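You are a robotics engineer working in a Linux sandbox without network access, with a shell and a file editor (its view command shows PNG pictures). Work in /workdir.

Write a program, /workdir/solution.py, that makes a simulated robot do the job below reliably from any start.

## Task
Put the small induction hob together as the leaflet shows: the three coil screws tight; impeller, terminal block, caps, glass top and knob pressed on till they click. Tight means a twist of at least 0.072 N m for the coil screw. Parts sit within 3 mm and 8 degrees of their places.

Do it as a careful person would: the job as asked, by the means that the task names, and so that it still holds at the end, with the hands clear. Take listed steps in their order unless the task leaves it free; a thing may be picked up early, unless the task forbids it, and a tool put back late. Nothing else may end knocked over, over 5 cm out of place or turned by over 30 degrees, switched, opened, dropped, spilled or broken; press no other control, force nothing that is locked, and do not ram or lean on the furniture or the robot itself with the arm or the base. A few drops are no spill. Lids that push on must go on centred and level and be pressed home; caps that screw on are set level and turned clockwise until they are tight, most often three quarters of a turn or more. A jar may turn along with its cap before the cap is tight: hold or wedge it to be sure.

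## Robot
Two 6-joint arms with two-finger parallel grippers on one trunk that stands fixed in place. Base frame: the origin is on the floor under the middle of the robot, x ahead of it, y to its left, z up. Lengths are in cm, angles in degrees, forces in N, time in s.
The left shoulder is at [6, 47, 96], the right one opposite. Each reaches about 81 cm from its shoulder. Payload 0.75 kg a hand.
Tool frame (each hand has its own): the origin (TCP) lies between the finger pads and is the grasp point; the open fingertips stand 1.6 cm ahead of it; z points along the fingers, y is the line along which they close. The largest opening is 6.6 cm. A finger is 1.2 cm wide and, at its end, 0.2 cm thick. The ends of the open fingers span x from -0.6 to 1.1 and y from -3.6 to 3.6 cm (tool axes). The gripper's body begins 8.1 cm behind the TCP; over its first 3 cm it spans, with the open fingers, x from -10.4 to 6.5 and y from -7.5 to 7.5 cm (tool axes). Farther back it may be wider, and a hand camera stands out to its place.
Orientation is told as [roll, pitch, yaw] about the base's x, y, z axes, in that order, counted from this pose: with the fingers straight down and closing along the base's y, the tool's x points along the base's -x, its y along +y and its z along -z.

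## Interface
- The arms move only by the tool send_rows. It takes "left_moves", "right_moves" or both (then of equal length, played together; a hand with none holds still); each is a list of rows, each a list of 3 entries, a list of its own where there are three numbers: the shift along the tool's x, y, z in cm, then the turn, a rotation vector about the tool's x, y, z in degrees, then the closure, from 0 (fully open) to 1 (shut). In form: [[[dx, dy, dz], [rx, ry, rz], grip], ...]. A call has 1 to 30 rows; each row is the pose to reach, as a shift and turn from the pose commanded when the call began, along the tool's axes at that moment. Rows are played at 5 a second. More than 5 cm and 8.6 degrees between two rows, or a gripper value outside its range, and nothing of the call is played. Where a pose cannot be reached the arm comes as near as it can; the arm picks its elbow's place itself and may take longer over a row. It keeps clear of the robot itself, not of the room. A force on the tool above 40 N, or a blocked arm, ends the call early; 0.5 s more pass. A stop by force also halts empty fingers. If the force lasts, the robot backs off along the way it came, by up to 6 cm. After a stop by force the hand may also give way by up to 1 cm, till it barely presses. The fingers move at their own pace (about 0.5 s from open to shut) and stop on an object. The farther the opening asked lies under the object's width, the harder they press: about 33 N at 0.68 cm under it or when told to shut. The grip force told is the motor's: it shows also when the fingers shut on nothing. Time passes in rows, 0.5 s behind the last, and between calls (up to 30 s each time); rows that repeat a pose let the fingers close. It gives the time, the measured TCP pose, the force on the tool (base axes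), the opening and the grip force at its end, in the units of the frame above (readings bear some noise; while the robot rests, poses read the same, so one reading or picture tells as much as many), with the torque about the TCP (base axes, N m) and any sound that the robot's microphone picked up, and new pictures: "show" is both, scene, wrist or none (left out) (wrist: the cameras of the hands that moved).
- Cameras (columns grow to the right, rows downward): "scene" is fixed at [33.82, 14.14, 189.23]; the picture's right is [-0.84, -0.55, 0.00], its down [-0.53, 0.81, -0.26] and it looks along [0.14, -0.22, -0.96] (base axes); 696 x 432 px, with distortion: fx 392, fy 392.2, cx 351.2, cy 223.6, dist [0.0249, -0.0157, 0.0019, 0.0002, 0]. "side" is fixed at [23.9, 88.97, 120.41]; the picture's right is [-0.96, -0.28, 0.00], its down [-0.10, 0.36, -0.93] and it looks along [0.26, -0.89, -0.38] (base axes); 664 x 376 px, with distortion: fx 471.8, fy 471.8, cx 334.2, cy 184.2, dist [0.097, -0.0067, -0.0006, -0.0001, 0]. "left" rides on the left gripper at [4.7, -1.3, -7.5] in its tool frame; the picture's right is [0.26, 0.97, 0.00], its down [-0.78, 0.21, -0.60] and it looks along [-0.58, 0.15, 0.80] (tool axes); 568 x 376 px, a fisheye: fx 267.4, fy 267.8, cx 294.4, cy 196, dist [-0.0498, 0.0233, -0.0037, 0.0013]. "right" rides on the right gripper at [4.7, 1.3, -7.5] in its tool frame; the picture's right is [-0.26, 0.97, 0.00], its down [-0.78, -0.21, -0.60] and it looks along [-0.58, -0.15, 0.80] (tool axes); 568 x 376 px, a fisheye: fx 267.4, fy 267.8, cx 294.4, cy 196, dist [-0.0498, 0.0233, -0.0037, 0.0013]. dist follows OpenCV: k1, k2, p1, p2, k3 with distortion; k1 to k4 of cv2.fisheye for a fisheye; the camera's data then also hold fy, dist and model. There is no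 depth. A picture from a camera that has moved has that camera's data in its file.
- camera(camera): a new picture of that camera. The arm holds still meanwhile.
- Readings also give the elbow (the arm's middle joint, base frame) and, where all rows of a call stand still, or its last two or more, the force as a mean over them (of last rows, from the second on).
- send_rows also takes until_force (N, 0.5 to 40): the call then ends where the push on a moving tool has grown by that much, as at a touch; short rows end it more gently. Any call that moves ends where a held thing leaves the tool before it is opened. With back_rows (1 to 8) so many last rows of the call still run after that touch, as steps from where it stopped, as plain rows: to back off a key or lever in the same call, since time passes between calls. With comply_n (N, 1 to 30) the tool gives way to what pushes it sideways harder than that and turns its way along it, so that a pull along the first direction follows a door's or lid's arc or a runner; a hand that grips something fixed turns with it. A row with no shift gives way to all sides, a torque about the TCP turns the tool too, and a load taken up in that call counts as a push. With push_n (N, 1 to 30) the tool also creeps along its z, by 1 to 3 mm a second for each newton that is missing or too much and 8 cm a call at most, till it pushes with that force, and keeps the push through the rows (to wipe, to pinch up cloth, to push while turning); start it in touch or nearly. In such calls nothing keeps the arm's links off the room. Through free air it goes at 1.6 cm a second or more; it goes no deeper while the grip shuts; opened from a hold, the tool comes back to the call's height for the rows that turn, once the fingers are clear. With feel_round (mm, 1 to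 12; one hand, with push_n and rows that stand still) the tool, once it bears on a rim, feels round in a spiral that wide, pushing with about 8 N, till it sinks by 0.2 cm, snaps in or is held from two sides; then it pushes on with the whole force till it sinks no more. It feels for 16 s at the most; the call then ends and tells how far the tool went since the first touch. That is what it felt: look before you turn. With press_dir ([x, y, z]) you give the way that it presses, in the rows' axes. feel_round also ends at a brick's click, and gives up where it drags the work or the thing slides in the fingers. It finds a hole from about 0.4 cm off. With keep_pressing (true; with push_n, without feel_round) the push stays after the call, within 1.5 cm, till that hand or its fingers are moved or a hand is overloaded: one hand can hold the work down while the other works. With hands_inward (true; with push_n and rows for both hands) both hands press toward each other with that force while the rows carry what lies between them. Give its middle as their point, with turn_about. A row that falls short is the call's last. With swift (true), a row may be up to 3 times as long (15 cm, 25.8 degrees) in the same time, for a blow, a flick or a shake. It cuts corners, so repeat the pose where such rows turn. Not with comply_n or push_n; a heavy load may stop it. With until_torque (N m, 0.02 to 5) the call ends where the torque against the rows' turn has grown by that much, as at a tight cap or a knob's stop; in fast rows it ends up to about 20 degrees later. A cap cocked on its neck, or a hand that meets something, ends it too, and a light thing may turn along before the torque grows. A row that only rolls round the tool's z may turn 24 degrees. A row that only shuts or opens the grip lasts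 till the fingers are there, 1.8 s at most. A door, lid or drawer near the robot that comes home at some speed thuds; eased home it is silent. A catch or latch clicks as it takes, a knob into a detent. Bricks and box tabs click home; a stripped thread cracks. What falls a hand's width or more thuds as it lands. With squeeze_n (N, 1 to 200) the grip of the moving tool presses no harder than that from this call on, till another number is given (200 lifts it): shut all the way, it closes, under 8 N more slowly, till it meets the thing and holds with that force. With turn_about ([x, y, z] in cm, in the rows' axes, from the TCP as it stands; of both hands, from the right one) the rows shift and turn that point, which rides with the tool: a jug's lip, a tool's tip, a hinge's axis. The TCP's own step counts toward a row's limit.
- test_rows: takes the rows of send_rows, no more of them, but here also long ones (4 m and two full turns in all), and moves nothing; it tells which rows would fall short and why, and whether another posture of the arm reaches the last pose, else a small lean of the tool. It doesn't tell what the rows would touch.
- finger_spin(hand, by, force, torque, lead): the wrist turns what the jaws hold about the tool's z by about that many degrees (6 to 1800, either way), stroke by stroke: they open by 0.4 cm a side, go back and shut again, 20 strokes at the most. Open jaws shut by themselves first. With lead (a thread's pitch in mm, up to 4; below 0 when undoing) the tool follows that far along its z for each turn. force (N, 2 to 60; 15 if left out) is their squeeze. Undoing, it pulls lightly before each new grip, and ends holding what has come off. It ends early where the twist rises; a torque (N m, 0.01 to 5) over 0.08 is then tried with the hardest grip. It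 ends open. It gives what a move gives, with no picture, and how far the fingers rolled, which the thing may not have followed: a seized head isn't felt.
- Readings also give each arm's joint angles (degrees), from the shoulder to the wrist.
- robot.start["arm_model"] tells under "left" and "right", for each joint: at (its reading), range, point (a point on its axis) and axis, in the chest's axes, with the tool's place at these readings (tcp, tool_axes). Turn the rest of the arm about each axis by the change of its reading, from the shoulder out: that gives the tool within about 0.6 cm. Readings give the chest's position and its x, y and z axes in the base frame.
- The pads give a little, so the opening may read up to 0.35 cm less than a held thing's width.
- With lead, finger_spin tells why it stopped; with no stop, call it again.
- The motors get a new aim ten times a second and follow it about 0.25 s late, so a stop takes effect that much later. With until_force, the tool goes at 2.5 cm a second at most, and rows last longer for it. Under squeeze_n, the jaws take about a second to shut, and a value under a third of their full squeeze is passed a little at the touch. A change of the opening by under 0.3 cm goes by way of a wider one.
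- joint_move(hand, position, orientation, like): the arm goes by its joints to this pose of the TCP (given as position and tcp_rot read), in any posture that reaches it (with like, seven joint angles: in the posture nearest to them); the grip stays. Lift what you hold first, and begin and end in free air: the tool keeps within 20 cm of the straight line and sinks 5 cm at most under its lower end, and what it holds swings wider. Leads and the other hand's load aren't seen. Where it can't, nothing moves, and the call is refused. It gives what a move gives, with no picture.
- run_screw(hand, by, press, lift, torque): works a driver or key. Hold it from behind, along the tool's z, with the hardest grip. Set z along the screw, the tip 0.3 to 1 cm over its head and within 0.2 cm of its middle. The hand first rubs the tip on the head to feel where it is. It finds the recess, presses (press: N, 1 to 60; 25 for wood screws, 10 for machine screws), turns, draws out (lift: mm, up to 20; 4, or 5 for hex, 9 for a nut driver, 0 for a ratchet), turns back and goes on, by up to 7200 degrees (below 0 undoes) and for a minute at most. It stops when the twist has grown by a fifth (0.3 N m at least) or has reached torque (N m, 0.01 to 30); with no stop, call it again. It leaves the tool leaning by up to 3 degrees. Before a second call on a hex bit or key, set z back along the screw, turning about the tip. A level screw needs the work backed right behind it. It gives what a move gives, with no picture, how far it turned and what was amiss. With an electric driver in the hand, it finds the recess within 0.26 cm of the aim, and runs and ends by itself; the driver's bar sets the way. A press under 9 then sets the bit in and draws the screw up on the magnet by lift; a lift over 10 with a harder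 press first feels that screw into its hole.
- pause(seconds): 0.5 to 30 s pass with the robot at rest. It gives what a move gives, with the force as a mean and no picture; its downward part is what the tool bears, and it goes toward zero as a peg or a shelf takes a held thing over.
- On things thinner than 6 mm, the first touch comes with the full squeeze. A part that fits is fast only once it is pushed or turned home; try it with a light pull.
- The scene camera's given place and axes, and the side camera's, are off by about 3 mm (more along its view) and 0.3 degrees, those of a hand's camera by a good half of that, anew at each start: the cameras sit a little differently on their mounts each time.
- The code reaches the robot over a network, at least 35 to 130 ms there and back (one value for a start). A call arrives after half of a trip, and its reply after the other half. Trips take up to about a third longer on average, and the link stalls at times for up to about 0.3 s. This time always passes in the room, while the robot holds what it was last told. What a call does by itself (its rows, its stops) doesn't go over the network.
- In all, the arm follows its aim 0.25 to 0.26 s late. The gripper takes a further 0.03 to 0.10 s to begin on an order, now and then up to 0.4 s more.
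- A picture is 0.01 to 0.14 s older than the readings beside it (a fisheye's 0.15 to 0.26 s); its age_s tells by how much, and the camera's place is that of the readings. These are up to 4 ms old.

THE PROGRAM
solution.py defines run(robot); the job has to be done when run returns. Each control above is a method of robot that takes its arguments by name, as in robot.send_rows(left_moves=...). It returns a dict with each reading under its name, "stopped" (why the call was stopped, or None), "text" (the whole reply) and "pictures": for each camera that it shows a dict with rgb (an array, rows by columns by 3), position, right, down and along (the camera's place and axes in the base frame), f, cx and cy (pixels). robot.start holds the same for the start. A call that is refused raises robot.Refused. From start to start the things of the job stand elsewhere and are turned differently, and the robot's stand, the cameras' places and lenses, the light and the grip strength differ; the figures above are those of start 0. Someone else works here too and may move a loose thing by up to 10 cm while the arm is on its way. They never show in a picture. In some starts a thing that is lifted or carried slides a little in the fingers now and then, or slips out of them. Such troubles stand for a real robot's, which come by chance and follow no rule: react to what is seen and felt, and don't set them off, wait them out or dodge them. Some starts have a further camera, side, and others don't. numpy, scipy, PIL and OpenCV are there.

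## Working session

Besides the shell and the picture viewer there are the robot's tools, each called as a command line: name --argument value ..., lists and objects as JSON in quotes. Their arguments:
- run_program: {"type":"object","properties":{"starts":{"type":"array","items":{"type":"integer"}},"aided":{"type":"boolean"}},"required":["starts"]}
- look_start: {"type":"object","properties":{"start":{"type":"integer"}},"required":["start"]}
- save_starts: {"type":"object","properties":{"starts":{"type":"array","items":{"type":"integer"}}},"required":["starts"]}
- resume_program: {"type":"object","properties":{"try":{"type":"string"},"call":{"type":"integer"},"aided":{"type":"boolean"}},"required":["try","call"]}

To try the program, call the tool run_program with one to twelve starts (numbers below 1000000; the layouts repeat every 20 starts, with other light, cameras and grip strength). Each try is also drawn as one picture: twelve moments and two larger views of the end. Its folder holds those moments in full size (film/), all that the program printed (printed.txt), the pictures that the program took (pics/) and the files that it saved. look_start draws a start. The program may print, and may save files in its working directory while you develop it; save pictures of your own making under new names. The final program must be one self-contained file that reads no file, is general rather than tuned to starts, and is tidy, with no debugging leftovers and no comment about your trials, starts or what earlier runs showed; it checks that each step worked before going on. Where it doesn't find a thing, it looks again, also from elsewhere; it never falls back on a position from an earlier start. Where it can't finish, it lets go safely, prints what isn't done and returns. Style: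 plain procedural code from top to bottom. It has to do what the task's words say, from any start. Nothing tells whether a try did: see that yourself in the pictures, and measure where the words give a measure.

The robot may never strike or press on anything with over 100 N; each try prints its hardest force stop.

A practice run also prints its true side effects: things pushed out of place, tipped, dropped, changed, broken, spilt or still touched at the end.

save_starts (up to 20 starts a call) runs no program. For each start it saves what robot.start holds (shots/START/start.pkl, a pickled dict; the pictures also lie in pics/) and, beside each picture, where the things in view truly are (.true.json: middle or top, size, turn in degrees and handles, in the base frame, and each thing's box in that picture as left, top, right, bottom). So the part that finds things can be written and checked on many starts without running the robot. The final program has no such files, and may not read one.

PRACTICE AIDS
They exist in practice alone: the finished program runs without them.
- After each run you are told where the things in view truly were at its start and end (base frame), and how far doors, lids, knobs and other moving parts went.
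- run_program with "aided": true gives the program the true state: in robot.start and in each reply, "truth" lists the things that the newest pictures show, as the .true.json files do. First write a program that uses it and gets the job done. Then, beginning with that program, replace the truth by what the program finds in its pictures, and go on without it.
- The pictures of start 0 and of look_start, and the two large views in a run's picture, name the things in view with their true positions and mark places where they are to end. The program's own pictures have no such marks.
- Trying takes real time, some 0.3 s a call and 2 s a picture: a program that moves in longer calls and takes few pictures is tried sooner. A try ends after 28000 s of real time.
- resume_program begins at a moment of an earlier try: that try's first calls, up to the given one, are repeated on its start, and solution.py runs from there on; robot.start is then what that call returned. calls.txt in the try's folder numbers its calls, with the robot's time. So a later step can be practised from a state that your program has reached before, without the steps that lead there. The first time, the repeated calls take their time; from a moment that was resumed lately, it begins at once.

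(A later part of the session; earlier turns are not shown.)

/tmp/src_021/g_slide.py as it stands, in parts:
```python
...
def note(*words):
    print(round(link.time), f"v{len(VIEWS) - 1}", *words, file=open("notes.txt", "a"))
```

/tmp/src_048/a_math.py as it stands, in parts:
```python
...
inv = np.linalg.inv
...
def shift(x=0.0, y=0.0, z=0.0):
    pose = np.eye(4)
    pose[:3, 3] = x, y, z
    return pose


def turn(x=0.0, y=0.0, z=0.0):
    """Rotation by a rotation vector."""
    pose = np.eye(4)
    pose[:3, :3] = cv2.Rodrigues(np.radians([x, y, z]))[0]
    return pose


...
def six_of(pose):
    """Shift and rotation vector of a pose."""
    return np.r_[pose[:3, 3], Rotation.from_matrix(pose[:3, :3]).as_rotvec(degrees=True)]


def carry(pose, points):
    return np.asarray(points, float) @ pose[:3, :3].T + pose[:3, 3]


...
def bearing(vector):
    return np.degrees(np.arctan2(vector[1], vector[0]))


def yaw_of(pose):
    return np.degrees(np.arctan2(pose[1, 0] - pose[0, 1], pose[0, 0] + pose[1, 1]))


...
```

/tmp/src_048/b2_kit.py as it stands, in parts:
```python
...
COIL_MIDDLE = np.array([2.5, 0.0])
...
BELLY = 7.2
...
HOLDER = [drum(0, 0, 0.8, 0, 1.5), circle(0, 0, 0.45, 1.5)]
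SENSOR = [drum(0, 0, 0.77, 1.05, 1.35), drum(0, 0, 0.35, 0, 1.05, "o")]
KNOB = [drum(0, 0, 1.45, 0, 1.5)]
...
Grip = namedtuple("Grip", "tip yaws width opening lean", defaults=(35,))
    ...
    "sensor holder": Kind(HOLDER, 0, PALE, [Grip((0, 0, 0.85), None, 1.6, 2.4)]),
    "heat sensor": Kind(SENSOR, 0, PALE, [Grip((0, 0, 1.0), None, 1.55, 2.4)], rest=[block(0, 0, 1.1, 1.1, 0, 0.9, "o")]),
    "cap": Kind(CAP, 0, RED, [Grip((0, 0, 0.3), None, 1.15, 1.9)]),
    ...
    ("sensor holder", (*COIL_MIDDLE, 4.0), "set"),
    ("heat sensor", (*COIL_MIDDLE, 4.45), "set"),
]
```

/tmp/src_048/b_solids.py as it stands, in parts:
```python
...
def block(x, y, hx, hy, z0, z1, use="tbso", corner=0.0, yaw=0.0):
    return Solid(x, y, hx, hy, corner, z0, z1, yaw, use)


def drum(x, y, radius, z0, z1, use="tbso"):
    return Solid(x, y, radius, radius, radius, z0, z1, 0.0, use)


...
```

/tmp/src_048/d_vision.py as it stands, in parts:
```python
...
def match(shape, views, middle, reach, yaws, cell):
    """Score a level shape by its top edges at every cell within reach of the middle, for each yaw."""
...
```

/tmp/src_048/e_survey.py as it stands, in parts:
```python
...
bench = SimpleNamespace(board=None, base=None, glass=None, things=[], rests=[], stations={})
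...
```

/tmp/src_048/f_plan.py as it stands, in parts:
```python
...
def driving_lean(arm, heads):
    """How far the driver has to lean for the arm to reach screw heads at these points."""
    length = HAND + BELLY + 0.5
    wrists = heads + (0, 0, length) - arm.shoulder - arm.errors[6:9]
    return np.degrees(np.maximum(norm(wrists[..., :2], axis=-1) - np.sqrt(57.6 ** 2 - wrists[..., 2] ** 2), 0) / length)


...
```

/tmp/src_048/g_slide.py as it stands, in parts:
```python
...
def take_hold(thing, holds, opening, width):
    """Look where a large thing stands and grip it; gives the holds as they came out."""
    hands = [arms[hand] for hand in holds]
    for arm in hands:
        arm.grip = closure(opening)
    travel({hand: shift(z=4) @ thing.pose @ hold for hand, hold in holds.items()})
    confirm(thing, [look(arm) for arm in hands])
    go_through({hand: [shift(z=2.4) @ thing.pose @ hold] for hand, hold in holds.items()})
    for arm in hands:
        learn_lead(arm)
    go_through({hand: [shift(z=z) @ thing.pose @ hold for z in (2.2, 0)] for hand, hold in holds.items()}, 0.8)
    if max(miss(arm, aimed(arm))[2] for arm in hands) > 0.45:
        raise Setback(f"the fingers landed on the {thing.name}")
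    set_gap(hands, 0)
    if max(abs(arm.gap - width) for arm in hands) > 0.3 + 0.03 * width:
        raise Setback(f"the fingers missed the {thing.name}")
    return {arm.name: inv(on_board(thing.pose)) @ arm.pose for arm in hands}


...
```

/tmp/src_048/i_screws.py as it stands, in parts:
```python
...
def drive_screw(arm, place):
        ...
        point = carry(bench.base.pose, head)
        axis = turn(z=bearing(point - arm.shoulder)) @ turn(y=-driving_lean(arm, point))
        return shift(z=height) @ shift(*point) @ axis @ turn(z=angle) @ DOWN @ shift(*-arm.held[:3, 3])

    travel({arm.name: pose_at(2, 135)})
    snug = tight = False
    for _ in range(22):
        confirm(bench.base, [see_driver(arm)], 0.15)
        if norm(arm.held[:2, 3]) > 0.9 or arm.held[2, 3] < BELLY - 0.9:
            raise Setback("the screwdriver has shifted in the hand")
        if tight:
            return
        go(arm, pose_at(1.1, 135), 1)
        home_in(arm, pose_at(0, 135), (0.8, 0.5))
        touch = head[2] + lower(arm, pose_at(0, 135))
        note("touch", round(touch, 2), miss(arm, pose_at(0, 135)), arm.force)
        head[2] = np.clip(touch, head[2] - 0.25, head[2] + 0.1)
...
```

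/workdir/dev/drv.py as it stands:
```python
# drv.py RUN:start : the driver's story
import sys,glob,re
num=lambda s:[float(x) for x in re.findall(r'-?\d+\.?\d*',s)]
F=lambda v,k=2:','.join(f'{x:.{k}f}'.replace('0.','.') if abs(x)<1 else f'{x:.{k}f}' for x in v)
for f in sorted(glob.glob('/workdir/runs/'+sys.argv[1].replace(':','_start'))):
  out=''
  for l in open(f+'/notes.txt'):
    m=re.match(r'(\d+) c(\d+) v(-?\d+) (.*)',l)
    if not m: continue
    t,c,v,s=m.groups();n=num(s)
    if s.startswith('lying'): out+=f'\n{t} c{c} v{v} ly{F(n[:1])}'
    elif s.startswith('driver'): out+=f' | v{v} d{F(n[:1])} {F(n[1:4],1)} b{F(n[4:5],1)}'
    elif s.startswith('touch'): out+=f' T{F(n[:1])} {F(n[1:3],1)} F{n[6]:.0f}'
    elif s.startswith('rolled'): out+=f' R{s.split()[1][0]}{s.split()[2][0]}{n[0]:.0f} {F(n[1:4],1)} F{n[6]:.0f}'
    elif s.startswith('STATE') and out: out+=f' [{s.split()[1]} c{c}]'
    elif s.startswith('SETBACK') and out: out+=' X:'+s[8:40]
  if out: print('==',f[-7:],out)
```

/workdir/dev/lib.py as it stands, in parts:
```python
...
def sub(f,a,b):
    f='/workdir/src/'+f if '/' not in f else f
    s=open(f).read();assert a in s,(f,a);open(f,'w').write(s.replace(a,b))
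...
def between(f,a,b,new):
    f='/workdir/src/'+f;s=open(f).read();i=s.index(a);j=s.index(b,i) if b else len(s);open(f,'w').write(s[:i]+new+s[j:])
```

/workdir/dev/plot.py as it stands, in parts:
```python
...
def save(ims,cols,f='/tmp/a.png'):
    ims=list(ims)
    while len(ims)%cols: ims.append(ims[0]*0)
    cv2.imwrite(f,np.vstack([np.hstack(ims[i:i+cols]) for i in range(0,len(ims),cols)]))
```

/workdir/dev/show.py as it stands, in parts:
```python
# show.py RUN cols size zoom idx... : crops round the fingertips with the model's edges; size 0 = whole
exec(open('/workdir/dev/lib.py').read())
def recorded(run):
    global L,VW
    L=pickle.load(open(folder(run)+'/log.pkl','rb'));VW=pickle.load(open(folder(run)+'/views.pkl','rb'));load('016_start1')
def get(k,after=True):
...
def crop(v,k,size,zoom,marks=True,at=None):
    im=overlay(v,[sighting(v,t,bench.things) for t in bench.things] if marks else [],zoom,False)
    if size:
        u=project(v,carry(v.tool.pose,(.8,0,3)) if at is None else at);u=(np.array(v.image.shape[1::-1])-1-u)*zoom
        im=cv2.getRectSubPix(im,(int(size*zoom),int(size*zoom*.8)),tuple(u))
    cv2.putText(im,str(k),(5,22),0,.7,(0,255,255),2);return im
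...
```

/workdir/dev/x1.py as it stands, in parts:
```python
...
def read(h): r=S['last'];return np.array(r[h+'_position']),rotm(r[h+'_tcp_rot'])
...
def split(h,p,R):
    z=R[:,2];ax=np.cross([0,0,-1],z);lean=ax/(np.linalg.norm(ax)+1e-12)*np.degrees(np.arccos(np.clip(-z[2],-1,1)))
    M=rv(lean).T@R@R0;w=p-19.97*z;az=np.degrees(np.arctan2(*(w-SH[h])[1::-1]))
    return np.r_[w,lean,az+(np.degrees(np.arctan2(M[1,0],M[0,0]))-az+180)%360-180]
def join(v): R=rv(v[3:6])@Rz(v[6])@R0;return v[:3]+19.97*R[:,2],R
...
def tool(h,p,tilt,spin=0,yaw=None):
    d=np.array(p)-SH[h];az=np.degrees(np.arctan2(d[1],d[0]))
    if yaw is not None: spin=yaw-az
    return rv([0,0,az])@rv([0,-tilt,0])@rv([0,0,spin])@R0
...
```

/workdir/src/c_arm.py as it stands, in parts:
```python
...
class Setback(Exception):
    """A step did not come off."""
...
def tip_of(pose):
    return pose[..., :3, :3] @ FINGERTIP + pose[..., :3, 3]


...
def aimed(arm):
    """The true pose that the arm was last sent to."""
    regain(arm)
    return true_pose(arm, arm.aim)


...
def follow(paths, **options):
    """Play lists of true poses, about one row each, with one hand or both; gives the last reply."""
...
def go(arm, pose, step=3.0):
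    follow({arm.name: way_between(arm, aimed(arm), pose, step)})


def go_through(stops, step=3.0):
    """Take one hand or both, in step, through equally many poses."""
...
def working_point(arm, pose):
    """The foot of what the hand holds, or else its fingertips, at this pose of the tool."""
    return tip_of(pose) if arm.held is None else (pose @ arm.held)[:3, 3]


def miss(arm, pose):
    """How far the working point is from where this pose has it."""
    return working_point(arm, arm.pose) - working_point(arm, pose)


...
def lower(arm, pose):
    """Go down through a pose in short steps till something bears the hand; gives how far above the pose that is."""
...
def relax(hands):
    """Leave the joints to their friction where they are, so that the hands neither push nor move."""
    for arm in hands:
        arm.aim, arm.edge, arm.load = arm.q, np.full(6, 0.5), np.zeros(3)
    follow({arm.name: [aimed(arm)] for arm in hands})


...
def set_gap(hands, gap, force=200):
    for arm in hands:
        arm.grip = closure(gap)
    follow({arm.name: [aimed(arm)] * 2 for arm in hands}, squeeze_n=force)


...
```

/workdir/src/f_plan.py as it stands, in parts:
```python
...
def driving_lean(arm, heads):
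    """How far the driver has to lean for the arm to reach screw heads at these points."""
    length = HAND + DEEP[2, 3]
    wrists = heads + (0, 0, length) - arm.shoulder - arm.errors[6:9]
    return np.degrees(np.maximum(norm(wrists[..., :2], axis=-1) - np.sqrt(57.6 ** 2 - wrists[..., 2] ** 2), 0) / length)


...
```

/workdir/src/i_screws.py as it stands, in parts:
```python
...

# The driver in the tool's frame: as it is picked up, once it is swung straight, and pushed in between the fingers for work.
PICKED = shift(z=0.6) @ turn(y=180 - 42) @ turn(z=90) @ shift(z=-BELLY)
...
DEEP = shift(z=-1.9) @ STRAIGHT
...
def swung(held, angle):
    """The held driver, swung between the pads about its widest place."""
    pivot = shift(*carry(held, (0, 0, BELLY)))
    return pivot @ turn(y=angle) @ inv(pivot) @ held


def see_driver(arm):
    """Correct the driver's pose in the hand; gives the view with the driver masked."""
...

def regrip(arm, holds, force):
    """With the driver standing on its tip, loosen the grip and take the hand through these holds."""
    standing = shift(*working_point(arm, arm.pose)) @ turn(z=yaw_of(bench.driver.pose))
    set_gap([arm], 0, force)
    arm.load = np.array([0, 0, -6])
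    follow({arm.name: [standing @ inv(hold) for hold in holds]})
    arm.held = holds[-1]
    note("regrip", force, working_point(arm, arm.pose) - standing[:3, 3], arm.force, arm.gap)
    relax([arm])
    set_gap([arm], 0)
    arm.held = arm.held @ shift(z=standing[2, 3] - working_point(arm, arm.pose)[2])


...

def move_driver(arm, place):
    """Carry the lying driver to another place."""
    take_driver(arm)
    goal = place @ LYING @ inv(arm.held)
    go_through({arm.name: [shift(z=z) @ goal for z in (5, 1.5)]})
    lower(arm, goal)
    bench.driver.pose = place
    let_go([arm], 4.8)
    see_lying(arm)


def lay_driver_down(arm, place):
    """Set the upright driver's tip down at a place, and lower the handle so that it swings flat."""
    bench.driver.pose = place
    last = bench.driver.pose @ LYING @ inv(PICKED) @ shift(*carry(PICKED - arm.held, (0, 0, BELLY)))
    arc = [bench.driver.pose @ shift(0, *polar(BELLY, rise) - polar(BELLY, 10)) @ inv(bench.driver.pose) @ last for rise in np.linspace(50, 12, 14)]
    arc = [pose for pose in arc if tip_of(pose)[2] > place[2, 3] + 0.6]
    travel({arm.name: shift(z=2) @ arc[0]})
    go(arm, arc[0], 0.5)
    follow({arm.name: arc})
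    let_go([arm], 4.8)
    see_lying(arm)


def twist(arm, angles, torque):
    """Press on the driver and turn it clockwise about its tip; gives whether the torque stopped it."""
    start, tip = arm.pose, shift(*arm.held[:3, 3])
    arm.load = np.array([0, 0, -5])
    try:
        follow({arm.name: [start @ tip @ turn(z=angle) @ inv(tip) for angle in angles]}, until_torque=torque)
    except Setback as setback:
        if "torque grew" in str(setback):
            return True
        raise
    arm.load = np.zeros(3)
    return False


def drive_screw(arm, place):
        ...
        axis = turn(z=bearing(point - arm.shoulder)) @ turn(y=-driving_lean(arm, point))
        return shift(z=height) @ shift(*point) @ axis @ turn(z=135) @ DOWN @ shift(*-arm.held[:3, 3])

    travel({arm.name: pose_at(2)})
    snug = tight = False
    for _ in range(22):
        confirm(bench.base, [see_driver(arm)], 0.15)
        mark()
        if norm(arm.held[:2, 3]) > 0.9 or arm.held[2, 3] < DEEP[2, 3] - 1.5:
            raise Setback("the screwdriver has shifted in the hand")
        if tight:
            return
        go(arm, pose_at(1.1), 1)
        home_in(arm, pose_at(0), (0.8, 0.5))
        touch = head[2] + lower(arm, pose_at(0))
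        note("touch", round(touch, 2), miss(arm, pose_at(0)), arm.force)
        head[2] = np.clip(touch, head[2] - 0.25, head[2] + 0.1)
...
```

View /tmp/a.png

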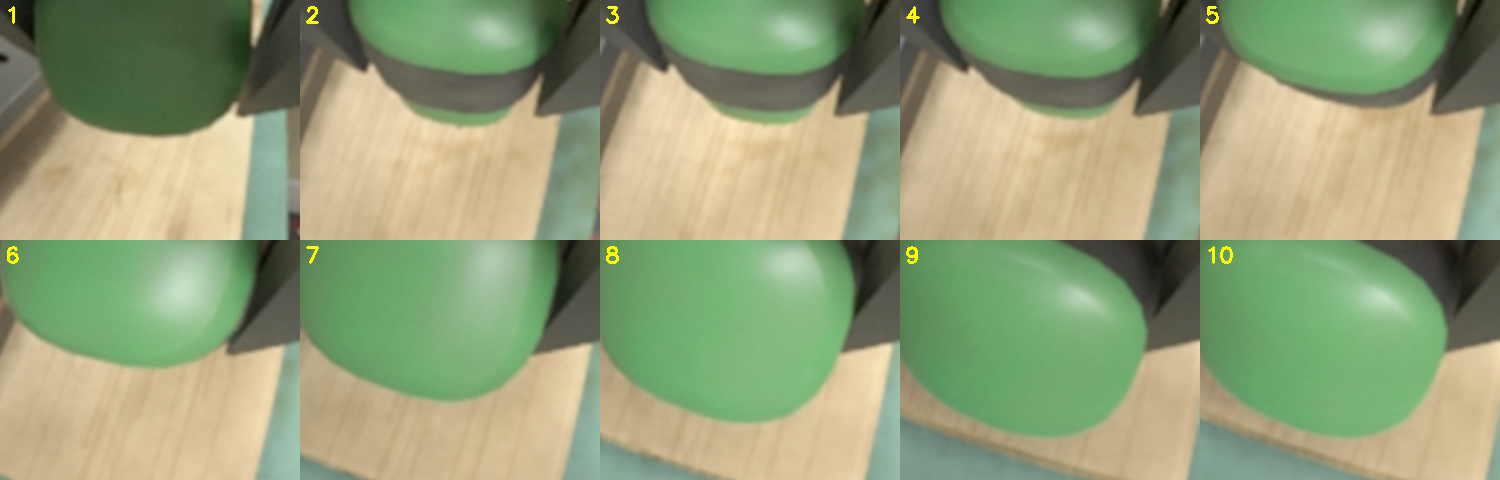

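```bash
cd /workdir && cat > /tmp/e.py <<'E'
exec(open('/workdir/dev/lib.py').read())
between('i_screws.py','# The driver in the tool','# N m:','''# The driver in the tool's frame as it is picked up: aslant, with the handle's widest place between the pads.
PICKED = shift(z=0.6) @ turn(y=138) @ turn(z=90) @ shift(z=-BELLY)

''')
between('i_screws.py','def regrip','def move_driver','''def straightening(held, count):
    """Holds through which the driver swings till its tip is on the wrist's axis."""
    belly = carry(held, (0, 0, BELLY))
    angle = -np.degrees(np.arcsin(belly[0] / BELLY)) - bearing((held[:3, 3] - belly)[::-2])
    return [swung(held, part) for part in np.linspace(0, angle, count)]


def straighten_driver(arm):
    """Stand the held driver on its tip and, with a loose grip, swing the hand upright over it."""
    spot = bench.driver.pose @ shift(y=-1)
    for _ in range(4):
        go(arm, shift(z=1.5) @ spot @ inv(arm.held))
        lower(arm, spot @ inv(arm.held))
        standing = shift(*working_point(arm, arm.pose)) @ turn(z=yaw_of(spot))
        holds = straightening(arm.held, 16)
        set_gap([arm], 0, 12)
        arm.load, arm.held = np.array([0, 0, -6]), holds[-1]
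        follow({arm.name: [standing @ inv(hold) for hold in holds]})
        for _ in range(2):
            note("swing", miss(arm, standing @ inv(arm.held)), arm.force)
            follow({arm.name: [shift(*-miss(arm, standing @ inv(arm.held))[:2]) @ aimed(arm)]})
        note("swing", miss(arm, standing @ inv(arm.held)), arm.force)
        relax([arm])
        set_gap([arm], 0)
        go(arm, shift(z=1.5) @ aimed(arm), 0.6)
        see_driver(arm)
        if abs(arm.held[0, 3]) < 0.4:
            return
    raise Setback("the screwdriver does not come straight")


''')
sub('i_screws.py','''    start, tip = arm.pose, shift(*arm.held[:3, 3])
    arm.load = np.array([0, 0, -5])
    try:
        follow({arm.name: [start @ tip @ turn(z=angle) @ inv(tip) for angle in angles]}, until_torque=torque)''','''    tip, holds = arm.pose @ shift(*arm.held[:3, 3]), straightening(arm.held, len(angles))
    arm.load, arm.held = np.array([0, 0, -5]), holds[-1]
    try:
        follow({arm.name: [tip @ turn(z=angle) @ shift(*-hold[:3, 3]) for angle, hold in zip(angles, holds)]}, until_torque=torque)''')
sub('i_screws.py','DEEP[2, 3] - 1.5','BELLY - 0.9')
sub('i_screws.py','''    arc = [pose for pose in arc if tip_of(pose)[2] > place[2, 3] + 0.6]\n''','')
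sub('f_plan.py','HAND + DEEP[2, 3]','HAND + BELLY + 0.5')
sub('b2_kit.py','SENSOR = [drum(0, 0, 0.77, 1.05, 1.35), drum(0, 0, 0.35, 0, 1.05, "o")]','SENSOR = [drum(0, 0, 0.77, 1.0, 1.35), drum(0, 0, 0.35, 0, 1.0, "o")]')
sub('b2_kit.py','[Grip((0, 0, 1.0), None, 1.55, 2.4)], rest=[block(0, 0, 1.1, 1.1, 0, 0.9, "o")])','[Grip((0, 0, 0.95), None, 1.55, 2.4)], (0.1,), [block(0, 0, 1.1, 1.1, -0.1, 0.8, "o")])')
sub('b2_kit.py','(*COIL_MIDDLE, 4.45)','(*COIL_MIDDLE, 4.65)')
sub('g_slide.py','''    go_through({hand: [shift(z=2.4) @ thing.pose @ hold] for hand, hold in holds.items()})''','''    go_through({hand: [thing.pose @ hold @ shift(z=-2.8)] for hand, hold in holds.items()})''')
sub('g_slide.py','''[shift(z=z) @ thing.pose @ hold for z in (2.2, 0)]''','''[thing.pose @ hold @ shift(z=z) for z in (-2.6, 0)]''')
E
python /tmp/e.py; ./mk.sh x8
```

```text
2101 solution.py
```

resume_program --try "048_start15" --call 822 --aided true

```text
start 15: the program crashed; ended at 2990 s after 1359 calls; force stops 0; side effects: none; picture: runs/051_start15/film.png
truly, at the start (base frame, cm): cooling fan frame middle [69.8, -41.5, 76.0], turned -90.0 degrees; green power module middle [49.8, -23.5, 77.1], turned -90.0 degrees; key and display strip middle [39.8, -1.5, 78.1], turned -90.0 degrees; touch key spring middle [52.8, -34.5, 76.0], turned -90.0 degrees; touch key spring middle [52.8, -39.0, 76.0], turned -90.0 degrees; air baffle middle [46.8, -41.5, 76.3], turned -90.0 degrees; induction coil middle [65.4, -25.5, 76.8], turned -90.0 degrees; sensor holder middle [52.8, -43.5, 75.9], turned -90.0 degrees; heat sensor middle [40.8, -32.5, 76.0], turned -90.0 degrees; fan impeller middle [60.3, -41.5, 75.9], turned -90.0 degrees; red retaining cap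 middle [39.8, 15.0, 75.8], turned -90.0 degrees; red retaining cap middle [39.8, 19.4, 75.8], turned -90.0 degrees; red retaining cap middle [39.8, 23.8, 75.8], turned -90.0 degrees; red retaining cap middle [39.8, 28.2, 75.8], turned -90.0 degrees; mains terminal block middle [46.8, -34.0, 76.0], turned -90.0 degrees; coil screw middle [40.8, -17.5, 75.8], turned -90.0 degrees
truly, at the end (base frame, cm): cooling fan frame middle [62.1, 4.9, 77.2], turned -1.0 degrees; green power module middle [50.7, 1.1, 77.6], turned -1.0 degrees; key and display strip middle [54.3, -16.0, 81.1], turned -1.0 degrees; touch key spring middle [48.9, -15.9, 80.2], turned -59.0 degrees; touch key spring middle [51.5, -15.9, 80.2], turned -79.0 degrees; air baffle middle [62.0, -1.8, 77.5], turned -1.0 degrees; induction coil middle [54.5, -0.7, 79.4], turned -1.0 degrees; sensor holder middle [52.5, -43.3, 75.9], turned -90.0 degrees; heat sensor middle [54.3, -1.7, 79.9], turned -73.0 degrees; fan impeller middle [62.1, 5.0, 77.9], turned 134.0 degrees; red retaining cap middle [46.6, -15.9, 80.0], turned 14.0 degrees; red retaining cap middle [62.0, -16.1, 80.0], turned -33.0 degrees; red retaining cap middle [45.0, -1.7, 77.5], turned -80.0 degrees; mains terminal block middle [47.6, 8.1, 77.3], turned -1.0 degrees; coil screw middle [47.5, -5.6, 79.3], turned 27.0 degrees; coil screw middle [54.6, 6.3, 79.1], turned 62.0 degrees
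18 SETBACK a screw does not get tight
19 SETBACK a screw does not get tight
20 SETBACK a screw does not get tight
21 SETBACK the sensor holder does not go in
22 SETBACK the heat sensor does not sit right
Traceback (most recent call last):
  File "solution.py", line 2091, in run
    main()
    ~~~~^^
  File "solution.py", line 2098, in main
    try: t[1](*t[2:])
         ~~~~^^^^^^^^
  File "solution.py", line 1934, in fit_glass
    station, place = plan_closing()
                     ~~~~~~~~~~~~^^
  File "solution.py", line 1904, in plan_closing
    station = stations[(carrying_strain(stations @ GLASS_SEAT) + 0.6 * stations[:, 1, 3]).argmin()]
                       ~~~~~~~~~~~~~~~~~~~~~~~~~~~~~~~~~~~~~~~~~~~~~~~~~~~~~~~~~~~~~~~~~~~~~~~~~^^
ValueError: attempt to get argmin of an empty sequence
```

```bash
cd /workdir; python dev/drv.py 051:15; grep swing runs/051_start15/notes.txt; sed -n '/STATE t21/,$p' runs/051_start15/notes.txt | grep -v ' slide '  | cut -c1-170
```

```text
== start15 
1324 c866 v4 ly.79 | v5 d.76 -.3,-.1,7.5 b-.3 | v6 d.60 -.2,-.2,7.7 b-.3 T4.57 .1,.0 F9 RFF139 .1,.1,4.5 F3 | v7 d.66 -.2,-.1,7.5 b-.3 T4.58 .0,.0 F8 RFT-73 -.1,-.1,4.6 F0 | v8 d.63 -.1,-.1,7.5 b-.2 T4.64 .0,-.0 F7 RTF-18 .1,-.1,4.6 F3 | v9 d.64 -.1,-.1,7.5 b-.3 T4.86 .1,-.0 F9 RFF138 -.0,.0,4.6 F1 | v10 d.64 .0,-.0,7.5 b-.2 T4.57 .0,-.0 F9 RFF139 -.1,.0,4.5 F4 | v11 d.64 -.1,-.1,7.5 b-.3 T4.50 .1,.1 F6 RFT-115 .1,.0,4.5 F-2 | v12 d.65 -.2,-.2,7.5 b-.3 T4.79 .0,.0 F9 RTF-18 -.0,-.1,4.6 F2 | v13 d.62 -.1,-.2,7.5 b-.3 T4.75 .0,.0 F6 RFT-8 -.0,-.1,4.5 F2 | v14 d.65 -.2,-.2,7.5 b-.3 T4.70 .0,-.0 F9 RTT-90 -.0,-.1,4.7 F-1 | v15 d.65 -.2,-.2,7.5 b-.3 T4.55 .2,.0 F5 RTF-18 -.2,-.1,4.5 F6 | v16 d.60 -.3,-.2,7.5 b-.3 T4.71 .1,-.1 F5 RFT-97 .0,-.1,4.6 F-0 | v17 d.61 -.3,-.2,7.6 b-.3 T4.63 .1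,-.1 F5 RTF-18 -.1,-.1,4.4 F2 | v18 d.58 -.3,-.2,7.7 b-.4 T4.49 .0,-.1 F6 RFT-91 .0,-.2,4.2 F-1 | v19 d.60 -.3,-.2,7.6 b-.3 T4.47 .1,.2 F6 RTT-74 -.1,-.2,4.4 F1 | v20 d.62 -.4,-.2,7.6 b-.3 T4.62 .1,-.0 F7 RTF-17 -.1,-.1,4.4 F7 | v21 d.66 -.1,-.1,7.5 b-.3 T4.49 .1,.1 F7 RFF139 .1,.1,4.3 F2 | v22 d.62 -.3,-.1,7.5 b-.3 T4.70 -.0,.0 F6 RFF139 .0,.2,4.4 F1 | v23 d.65 -.2,-.2,7.5 b-.3 T4.65 -.0,-.0 F7 RFF139 .3,.7,4.1 F0 | v24 d.54 -.0,-.1,7.4 b-.3 T4.59 .1,.1 F7 RFT-58 .0,-.0,4.5 F-1 | v25 d.67 -.2,-.1,7.5 b-.3 T4.58 .1,-.1 F6 RTF-18 .1,-.1,4.4 F2 | v26 d.59 -.2,-.1,7.5 b-.3 T4.44 .1,.1 F6 RFT-103 .0,-.0,4.4 F0 | v27 d.65 -.2,-.1,7.5 b-.3 T4.31 .1,.2 F6 RTT-105 .1,-.1,4.3 F1
1779 c1198 v28 ly.77 X:a screw does not get tight [t19 c1208]
1799 c1210 v29 ly.79 | v30 d.71 -.2,-.0,7.8 b-.2 | v31 d.63 -.2,-.1,7.7 b-.1 T4.66 .1,-.1 F6 RFT-62 -.1,-.1,4.7 F4 | v32 d.71 -.3,-.1,7.7 b-.2 T4.94 .1,-.1 F9 RTT-119 .1,-.1,4.8 F0 | v33 d.69 -.3,-.2,7.7 b-.2 T4.93 .2,-.1 F4 RTF-18 .4,-.2,4.9 F2 | v34 d.70 -.1,-.1,7.7 b-.2 T4.86 .1,-.0 F6 RFT-104 .1,.1,4.7 F1 | v35 d.67 -.1,-.1,7.7 b-.2 T4.92 .2,-.1 F5 RTF-18 .2,-.1,4.7 F6 | v36 d.70 .0,-.1,7.7 b-.2 T4.90 .1,-.0 F9 RFF139 -.2,.1,4.6 F1 | v37 d.71 .0,-.1,7.7 b-.2 T4.88 .1,-.1 F6 RFT-122 .1,-.1,4.9 F2 | v38 d.67 -.0,-.1,7.7 b-.2 T4.86 .0,-.1 F7 RTF-18 .1,-.1,4.6 F8 | v39 d.68 -.1,-.1,7.7 b-.2 T4.85 .1,-.1 F12 RFT-117 .0,.1,4.8 F0 | v40 d.67 -.1,-.1,7.7 b-.2 T4.85 .0,-.0 F9 RTT-101 .1,.2,4.7 F2 | v41 d.64 .0,-.0,7.7 b-.1 T4.88 .1,-.0 F6 RTF-18 .3,-.3,4.8 F11 | v42 d.61 .1,-.0,7.7 b-.2 T4.72 .1,.0 F11 RFF139 -.2,.0,4.5 F-2 | v43 d.67 .0,-.1,7.7 b-.2 T4.80 .1,.0 F10 RFT-109 .2,.2,4.6 F1 | v44 d.67 -.0,-.1,7.7 b-.2 T4.81 .1,-.1 F13 RTT-39 .2,-.1,4.5 F5 | v45 d.68 -.0,-.1,7.7 b-.2 T4.74 .1,-.0 F5 RTF-18 .1,-.1,4.5 F5 | v46 d.71 -.0,-.1,7.7 b-.2 T4.71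 .1,-.0 F9 RFT-124 .1,.0,4.7 F4 | v47 d.69 -.0,-.1,7.7 b-.2 T4.78 .1,-.0 F4 RTF-18 .2,-.1,4.6 F2 | v48 d.69 -.0,-.1,7.7 b-.2 T4.56 .1,.2 F9 RFT-107 .1,.1,4.6 F2 | v49 d.68 -.0,-.1,7.7 b-.2 T4.78 .1,.0 F6 RTT-101 .1,.2,4.7 F0 | v50 d.67 -.0,-.1,7.7 b-.2 T4.72 .1,.1 F10 RTT-82 .1,.1,4.7 F-0 | v51 d.69 -.0,-.1,7.7 b-.2 T4.74 .1,-.0 F10 RTF-18 .1,-.1,4.6 F2 | v52 d.68 -.1,-.1,7.7 b-.2 T4.56 .1,.2 F8 RFT-97 .1,.2,4.6 F0
2214 c1533 v53 ly.75 X:a screw does not get tight [t20 c1543]
2300 c1589 v58 ly.78 | v59 d.73 -.3,-.0,7.6 b-.2 | v60 d.63 -.3,-.1,7.7 b-.3 T4.56 .1,.0 F6 RFT-107 -.0,-.3,4.6 F-2 | v61 d.63 -.4,-.2,7.6 b-.2 T4.72 .1,.1 F8 RTF-18 -.1,-.2,4.9 F5 | v62 d.66 -.3,-.1,7.6 b-.3 T4.71 .1,.0 F7 RFT-79 -.1,-.3,4.7 F-1 | v63 d.67 -.3,-.2,7.6 b-.2 T4.71 .1,.1 F12 RTT-93 -.1,-.2,4.8 F-0 | v64 d.69 -.4,-.2,7.6 b-.2 T4.69 .1,.1 F6 RTF-17 -.3,-.1,4.7 F4 | v65 d.67 -.3,-.2,7.6 b-.2 T4.70 .1,.1 F10 RFT-101 -.1,-.3,4.8 F-1 | v66 d.64 -.4,-.2,7.6 b-.2 T4.72 .1,.1 F10 RTT-117 .1,-.2,4.8 F0 | v67 d.69 -.4,-.2,7.6 b-.2 T4.70 .1,-.1 F7 RTF-18 -.1,-.2,4.6 F8 | v68 d.64 -.2,-.1,7.6 b-.3 T4.90 -.1,-.1 F9 RFF139 -.1,.2,4.7 F-2 | v69 d.70 -.1,-.1,7.6 b-.3 T4.57 .1,.0 F8 RFT-81 .0,-.1,4.6 F-2 | v70 d.68 -.2,-.1,7.6 b-.3 T4.76 -.1,-.0 F7 RTT-114 .1,.0,4.7 F0 | v71 d.67 -.2,-.1,7.6 b-.3 T4.63 .1,.1 F7 RTT-128 .1,-.0,4.6 F-1 | v72 d.70 -.1,-.1,7.6 b-.3 T4.78 -.1,-.0 F6 RTT-85 -.3,.1,4.8 F-1 | v73 d.70 -.0,-.1,7.6 b-.3 T4.50 .2,.1 F14 RTT-74 .1,-.1,4.5 F-1 | v74 d.68 -.1,-.1,7.5 b-.2 T4.86 -.1,.1 F12 RTT-132 -.3,.1,4.9 F1 | v75 d.70 -.1,-.1,7.6 b-.3 T4.62 .1,.1 F6 RTT-115 .1,.0,4.7 F-1 | v76 d.69 -.1,-.1,7.6 b-.3 T4.79 .0,-.0 F7 RTT-97 .1,-.1,4.7 F-1 | v77 d.70 -.1,-.1,7.6 b-.3 T4.80 .0,-.0 F6 RTT-102 .1,.0,4.7 F0 | v78 d.66 -.1,-.1,7.6 b-.3 T4.78 -.0,-.0 F13 RTT-75 -.4,.1,4.8 F-1 | v79 d.71 -.1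,-.1,7.6 b-.3 T4.59 .1,.1 F10 RTT-116 .1,-.0,4.5 F-1 | v80 d.71 -.1,-.1,7.6 b-.3 T4.82 .1,-.1 F8 RTT-68 .1,-.1,4.5 F-2 | v81 d.72 -.1,-.1,7.6 b-.3 T4.59 .1,.1 F9 RTT-119 .1,.1,4.7 F-1
2701 c1919 v82 ly.78 X:a screw does not get tight [t21 c1929] X:the sensor holder does not go in [t22 c2115] X:the heat sensor does not sit rig [t23 c2158]
2963 c2160 v98 ly.76
2990 c2181 v99 ly.76 [t24 c2181]
1347 c883 v4 swing [-0.4 0.33 -0.08] [ 4.1 -1. 1.4]
1348 c884 v4 swing [-0.08 -0.19 -0.17] [-7.1 2.2 9.9]
1349 c885 v4 swing [ 0.1 -0.19 -0.2 ] [-5.9 0.7 9.8]
1822 c1227 v29 swing [ 0.03 0.02 -0.14] [ 2.4 -0.8 4.3]
1823 c1228 v29 swing [ 0.02 -0.1 -0.12] [ 3.5 -0.7 3.1]
1824 c1229 v29 swing [ 0.03 -0.13 -0.12] [ 3.5 -0.2 2.4]
2324 c1606 v58 swing [-0.27 0.26 -0.08] [3.5 0.6 2.9]
2325 c1607 v58 swing [-0.08 -0.1 -0.13] [-7. 2.5 7.7]
2325 c1608 v58 swing [-0.01 -0.12 -0.13] [-7.6 1.7 6.3]
2715 c1929 v82 STATE t21 00:33:44 cpu 33
2722 c1932 v84 confirm base 0.75 [-0.06 -0.02 0.08 0.06 0.04 0.13]
2738 c1945 v84 ---- sensor holder right 30 3.01
2748 c1948 v85 refit sensor holder 0.77 [-0.05 0. -0. -0. 0. 0. ]
2753 c1953 v85 at grasp [ 0.01 -0.03 -0.01] [-3.4 -0.1 1.5]
2754 c1954 v85 closed [ 0.01 -0.04 -0.03] 1.49
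2763 c1958 v86 in hand 0.75 [-0.49 -0.01 0.25 0.02 -3.42 -0. ] far 0.12 [-0.49 -0.01 0.25 0.02 -3.42 -0. ]
2763 c1958 v86 confirm base 0.76 [ 0.09 0.04 0.04 0.25 -0.03 -0.06]
2765 c1960 v87 in hand 0.73 [-0. -0.02 -0. 0.04 0.02 -0. ] far 0.01 [ 0. -0.01 -0. 0.04 0.08 -0. ]
2765 c1960 v87 confirm base 0.75 [-0.02 -0. 0.06 0.21 0.03 -0.02]
2765 c1960 v87 room [0.01] 0.5171209435327163
2772 c1968 v87 lowered 4.23 [-0. 0.1 0.51] [ 3.3 3. 10.7]
2778 c1976 v87 lowered 4.04 [0.12 0.15 0.48] [ 0.1 -0.6 5.4]
2786 c1986 v87 lowered 4.1 [0.1 0.1 0.51] [-4.6 -5.2 5.2]
2791 c1993 v87 lowered 4.21 [0.09 0.13 0.52] [-2.7 -1.7 8.4]
2794 c1995 v88 in hand 0.68 [-0.01 -0.01 0.01 0.02 0.54 0. ] far 0.07 [-0.18 -0.03 0.32 0.02 6.11 0. ]
2794 c1995 v88 confirm base 0.76 [ 0. -0.03 0.08 0.23 0.01 0.08]
2796 c1997 v89 in hand 0.76 [-0.01 -0.01 0. 0.02 0.34 -0. ] far 0.0 [-0.02 -0. 0.01 0.02 1.21 -0. ]
2796 c1997 v89 confirm base 0.74 [ 0. 0. 0.06 0.21 0.01 -0. ]
2796 c1997 v89 room [0.] 0.38107591234229854
2803 c2006 v89 lowered 3.3 [0.08 0.22 0.49] [1.2 0.7 7.3]
2809 c2013 v89 lowered 3.08 [0.02 0.22 0.52] [-3.1 -3.7 5.6]
2813 c2018 v89 lowered 2.0 [-0.01 0.13 0.56] [ 1. -0.4 6. ]
2820 c2027 v89 lowered 4.31 [0. 0.21 0.55] [-4.9 -4.2 4.7]
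2822 c2029 v90 in hand 0.71 [-0.01 -0. 0.02 0.01 0.28 -0. ] far 0.02 [-0.13 -0.02 0.26 0.01 3.46 0. ]
2822 c2029 v90 confirm base 0.76 [-0.01 0.01 0.1 0.22 0.01 0.01]
2825 c2031 v91 in hand 0.82 [-0.01 -0. 0. 0.01 0.28 -0. ] far -0.0 [-0.02 -0. 0.01 0.01 0.9 -0. ]
2825 c2031 v91 confirm base 0.74 [ 0.01 -0.01 0.07 0.22 0.01 -0.02]
2825 c2031 v91 room [0.01] 0.29966363987451017
2834 c2043 v91 lowered 4.54 [0.04 0.09 0.54] [ 6.7 7.2 10.2]
2838 c2047 v91 lowered 1.85 [0.09 0.07 0.54] [2.3 1.6 6.9]
2844 c2055 v91 lowered 2.74 [0.06 0.11 0.54] [-2. -3.1 6.8]
2850 c2063 v91 lowered 4.13 [-0.04 0.05 0.53] [2.1 1.1 7.2]
2852 c2065 v92 in hand 0.75 [-0. -0. 0.01 0.01 0.11 -0. ] far 0.01 [-0.02 -0. 0.05 0.02 0.49 -0. ]
2852 c2065 v92 confirm base 0.76 [ 0. 0.02 0.04 0.25 -0.04 0.01]
2855 c2067 v93 in hand 0.82 [-0. 0. 0. 0.01 0.16 -0. ] far -0.0 [-0.01 0. 0.01 0.01 0.58 -0. ]
2855 c2067 v93 confirm base 0.75 [-0. -0. 0.05 0.22 0.03 -0.02]
2855 c2067 v93 room [0.01] 0.2623215200371635
2862 c2076 v93 lowered 2.51 [0. 0.1 0.54] [-7.1 -7.9 7. ]
2866 c2081 v93 lowered 1.16 [-0.03 0.14 0.55] [0.3 0.7 5.6]
2871 c2087 v93 lowered 1.25 [-0.05 0.05 0.53] [-6.5 -5.4 6.2]
2877 c2095 v93 lowered 2.46 [0.01 0.24 0.57] [ 3.7 4.8 10.2]
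2891 c2105 v93 lowered 1.09 [ 0.11 -0.08 -0.13] [-10.5 -1.2 11.3]
2891 c2105 v93 SETBACK the sensor holder does not go in
2904 c2115 v93 STATE t22 00:37:31 cpu 38
2904 c2115 v93 ---- heat sensor right 30 3.07
2909 c2117 v94 refit heat sensor 0.55 [ 0.3 0.25 0. 0. -0. 0. ]
2915 c2123 v94 at grasp [ 0.05 -0.06 0.08] [-14.6 -5.3 18.1]
2916 c2124 v94 closed [ 0.18 -0.06 0.08] 1.46
2924 c2127 v95 in hand 0.39 [ 0.08 -0.01 -0.02 -0. -0.65 -0. ] far 0.07 [ 0.22 -0. -0.31 -0.01 -2.22 0. ]
2924 c2127 v95 confirm base 0.76 [ 0.04 -0.02 0.02 0.23 -0.04 0.01]
2926 c2129 v96 in hand 0.44 [ 0.01 -0. -0.02 -0. -0.46 -0. ] far 0.07 [-0.23 -0.01 0.24 0. 3.2 -0. ]
2926 c2129 v96 confirm base 0.75 [-0.03 0. 0.02 0.27 -0.03 0.01]
2926 c2129 v96 room [0.4] 0.5511893703480566
2938 c2143 v96 lowered 4.77 [ 0.03 0.12 -0.82] [-5.3 -5. 7.9]
2938 c2143 v96 seated [ 0.03 0.12 -0.82]
2943 c2148 v97 confirm base 0.77 [-0.01 -0.02 0.09 0.19 -0.05 0.06]
2943 c2148 v97 refit heat sensor 0.08 [ 0.02 0.02 -0. -0.16 0.18 0. ]
2943 c2148 v97 SETBACK the heat sensor does not sit right
2957 c2158 v97 STATE t23 00:38:21 cpu 39
2963 c2160 v98 lying 0.76 [-0.01 0.01 0.1 0.35 0.03 -0.2 ]
2981 c2175 v98 lowered 0.83 [-0.01 0.01 -0.16] [-7.7 -0.8 12.7]
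2990 c2181 v99 lying 0.76 [ 0.05 -0.04 0.04 0.14 0.11 -0.79]
2990 c2181 v99 STATE t24 00:38:44 cpu 39
```

```bash
cd /workdir && cat > /tmp/t.py <<'E'
import glob,re,numpy as np,collections
np.set_printoptions(suppress=True,linewidth=200,precision=2)
num=lambda s:[float(x) for x in re.findall(r'-?\d+\.?\d*',s)]
R=collections.defaultdict(list)
for f in sorted(glob.glob('/workdir/runs/04[89]*/notes.txt')+glob.glob('/workdir/runs/051*/notes.txt')):
    for l in open(f):
        m=re.match(r'(\d+) c(\d+) v(-?\d+) (.*)',l)
        if not m: continue
        s=m[4]
        if s.startswith('----'): name=' '.join(s.split()[1:-3]);first=True;lean=s.split()[-2]
        if s.startswith('closed'): gap=num(s)[-1]
        if s.startswith('in hand') and first:
            n=num(s);first=False;R[name].append([n[0],n[1],n[3],n[5],n[7],n[8],n[10],n[12]])
            if n[7]>.1: print(f[14:25],'c'+m[2],'v'+m[3],name,lean,gap,np.array(R[name][-1])[[0,4,5,6,7]])
for k,v in R.items(): print(k,len(v),np.median(v,0),'mad',np.median(abs(v-np.median(v,0)),0)[[0,1,2,5,6]])
E
python /tmp/t.py; python dev/show.py 051 4 110 3 85 86n 86 94 94n 95n 95 96
```

```text
048_start15 c522 v79 cap 14 1.08 [ 0.7   0.12 -0.   -0.35  0.98]
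048_start15 c552 v83 cap 0 1.02 [ 0.7   0.11  0.04 -0.31  0.48]
048_start20 c655 v111 cap 0 1.01 [ 0.74  0.37 -0.05 -0.63 -0.34]
048_start25 c610 v98 cap 0 1.03 [ 0.78  0.26 -0.02 -0.49  0.31]
048_start25 c848 v119 cap 0 1.03 [ 0.84  0.2  -0.04 -0.41 -0.  ]
049_start15 c1068 v17 sensor holder 25 1.49 [ 0.58  0.12 -0.24  0.39 -1.87]
051_start15 c1958 v86 sensor holder 30 1.49 [ 0.75  0.12 -0.49  0.25 -3.42]
terminal block 8 [ 0.81  0.04 -0.07 -0.14  0.    0.06 -0.12 -0.36] mad [0.01 0.04 0.02 0.03 0.04]
fan frame 8 [ 0.69 -0.07 -0.05 -1.31  0.   -0.07 -0.08 -1.38] mad [0.01 0.04 0.02 0.04 0.03]
air baffle 8 [ 0.65 -0.04  0.02 -1.48  0.01 -0.1   0.15 -2.29] mad [0.02 0.02 0.   0.02 0.04]
impeller 8 [ 0.7  -0.02 -0.03 -0.12  0.01  0.01 -0.06 -0.12] mad [0.03 0.05 0.01 0.07 0.04]
power module 8 [ 0.71  0.01 -0.01 -0.43  0.    0.01 -0.01 -0.43] mad [0.01 0.01 0.02 0.01 0.02]
key strip 8 [ 0.81 -0.01 -0.03 -0.3   0.    0.   -0.04 -0.22] mad [0.01 0.04 0.04 0.04 0.05]
cap 34 [ 0.7  -0.04 -0.04  0.05  0.04  0.   -0.15 -0.17] mad [0.05 0.05 0.02 0.03 0.08]
spring 16 [ 0.76 -0.07 -0.01  0.03  0.   -0.07  0.   -0.06] mad [0.02 0.04 0.01 0.04 0.04]
coil 8 [ 0.77 -0.01  0.06 -0.4   0.   -0.04  0.1  -0.4 ] mad [0.01 0.03 0.03 0.02 0.01]
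screw 21 [0.56 0.06 0.01 0.01 0.01 0.03 0.04 0.15] mad [0.06 0.04 0.01 0.05 0.04]
sensor holder 2 [ 0.67 -0.29  0.15 -2.15  0.12 -0.36  0.32 -2.65] mad [0.09 0.2  0.1  0.12 0.07]
heat sensor 2 [ 0.44  0.01 -0.01 -0.41  0.03  0.02 -0.06 -2.24] mad [0.05 0.07 0.01 0.2  0.25]
```

View /tmp/a.png

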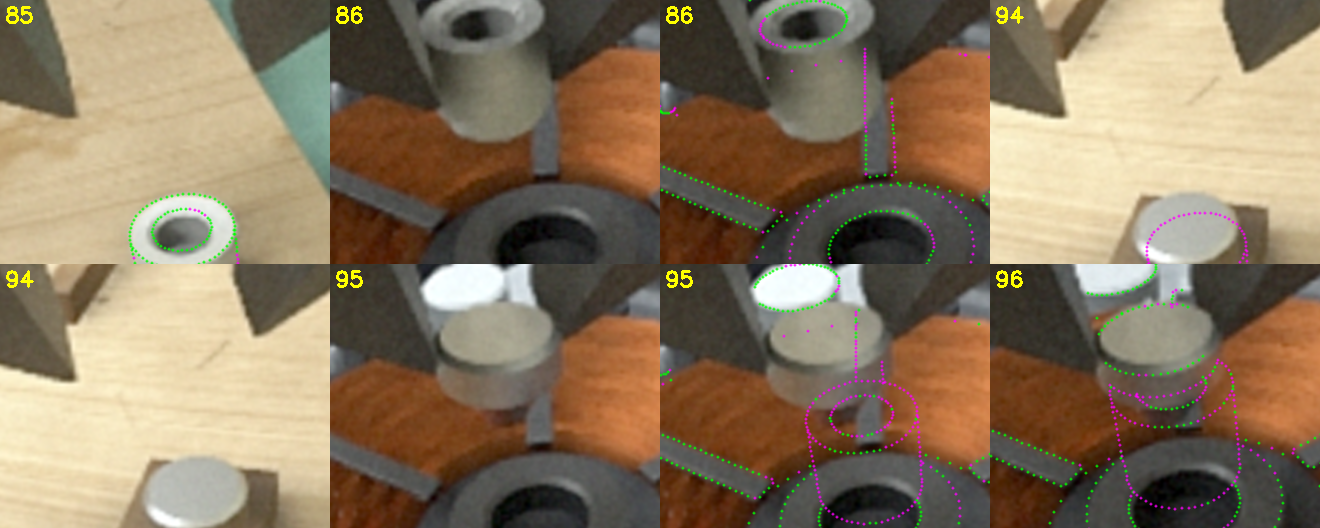

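```bash
cd /workdir && cat > /tmp/t.py <<'E'
exec(open('/workdir/dev/show.py').read())
ims=[]
for run,k,n in (('049',18,'sensor holder'),('051',87,'sensor holder'),('049',19,'sensor holder'),('049',22,'heat sensor'),('051',96,'heat sensor'),('049',23,'heat sensor')):
    recorded(run);v=get(k);t=[t for t in bench.things if t.name==n][0];bench.things=[t]
    print(run,k,six_of(inv(v.tool.pose)@t.pose)[:3],carry(inv(v.tool.pose)@t.pose,(0,0,1.4)))
    ims+=[crop(v,k,75,5,m,at=carry(t.pose,(0,0,.8))) for m in (0,1)]
save(ims,4)
E
python /tmp/t.py
```

```text
049 18 [ 0.73 -0.01  2.56] [ 0.17 -0.01  1.27]
051 87 [ 0.49 -0.03  2.66] [-0.14 -0.03  1.4 ]
049 19 [2.24 0.02 5.45] [1.65 0.01 4.17]
049 22 [1.09 0.02 2.59] [0.39 0.02 1.37]
051 96 [ 1.32 -0.01  2.47] [ 0.65 -0.01  1.24]
049 23 [ 3.16 -0.15  5.66] [ 2.53 -0.13  4.41]
```

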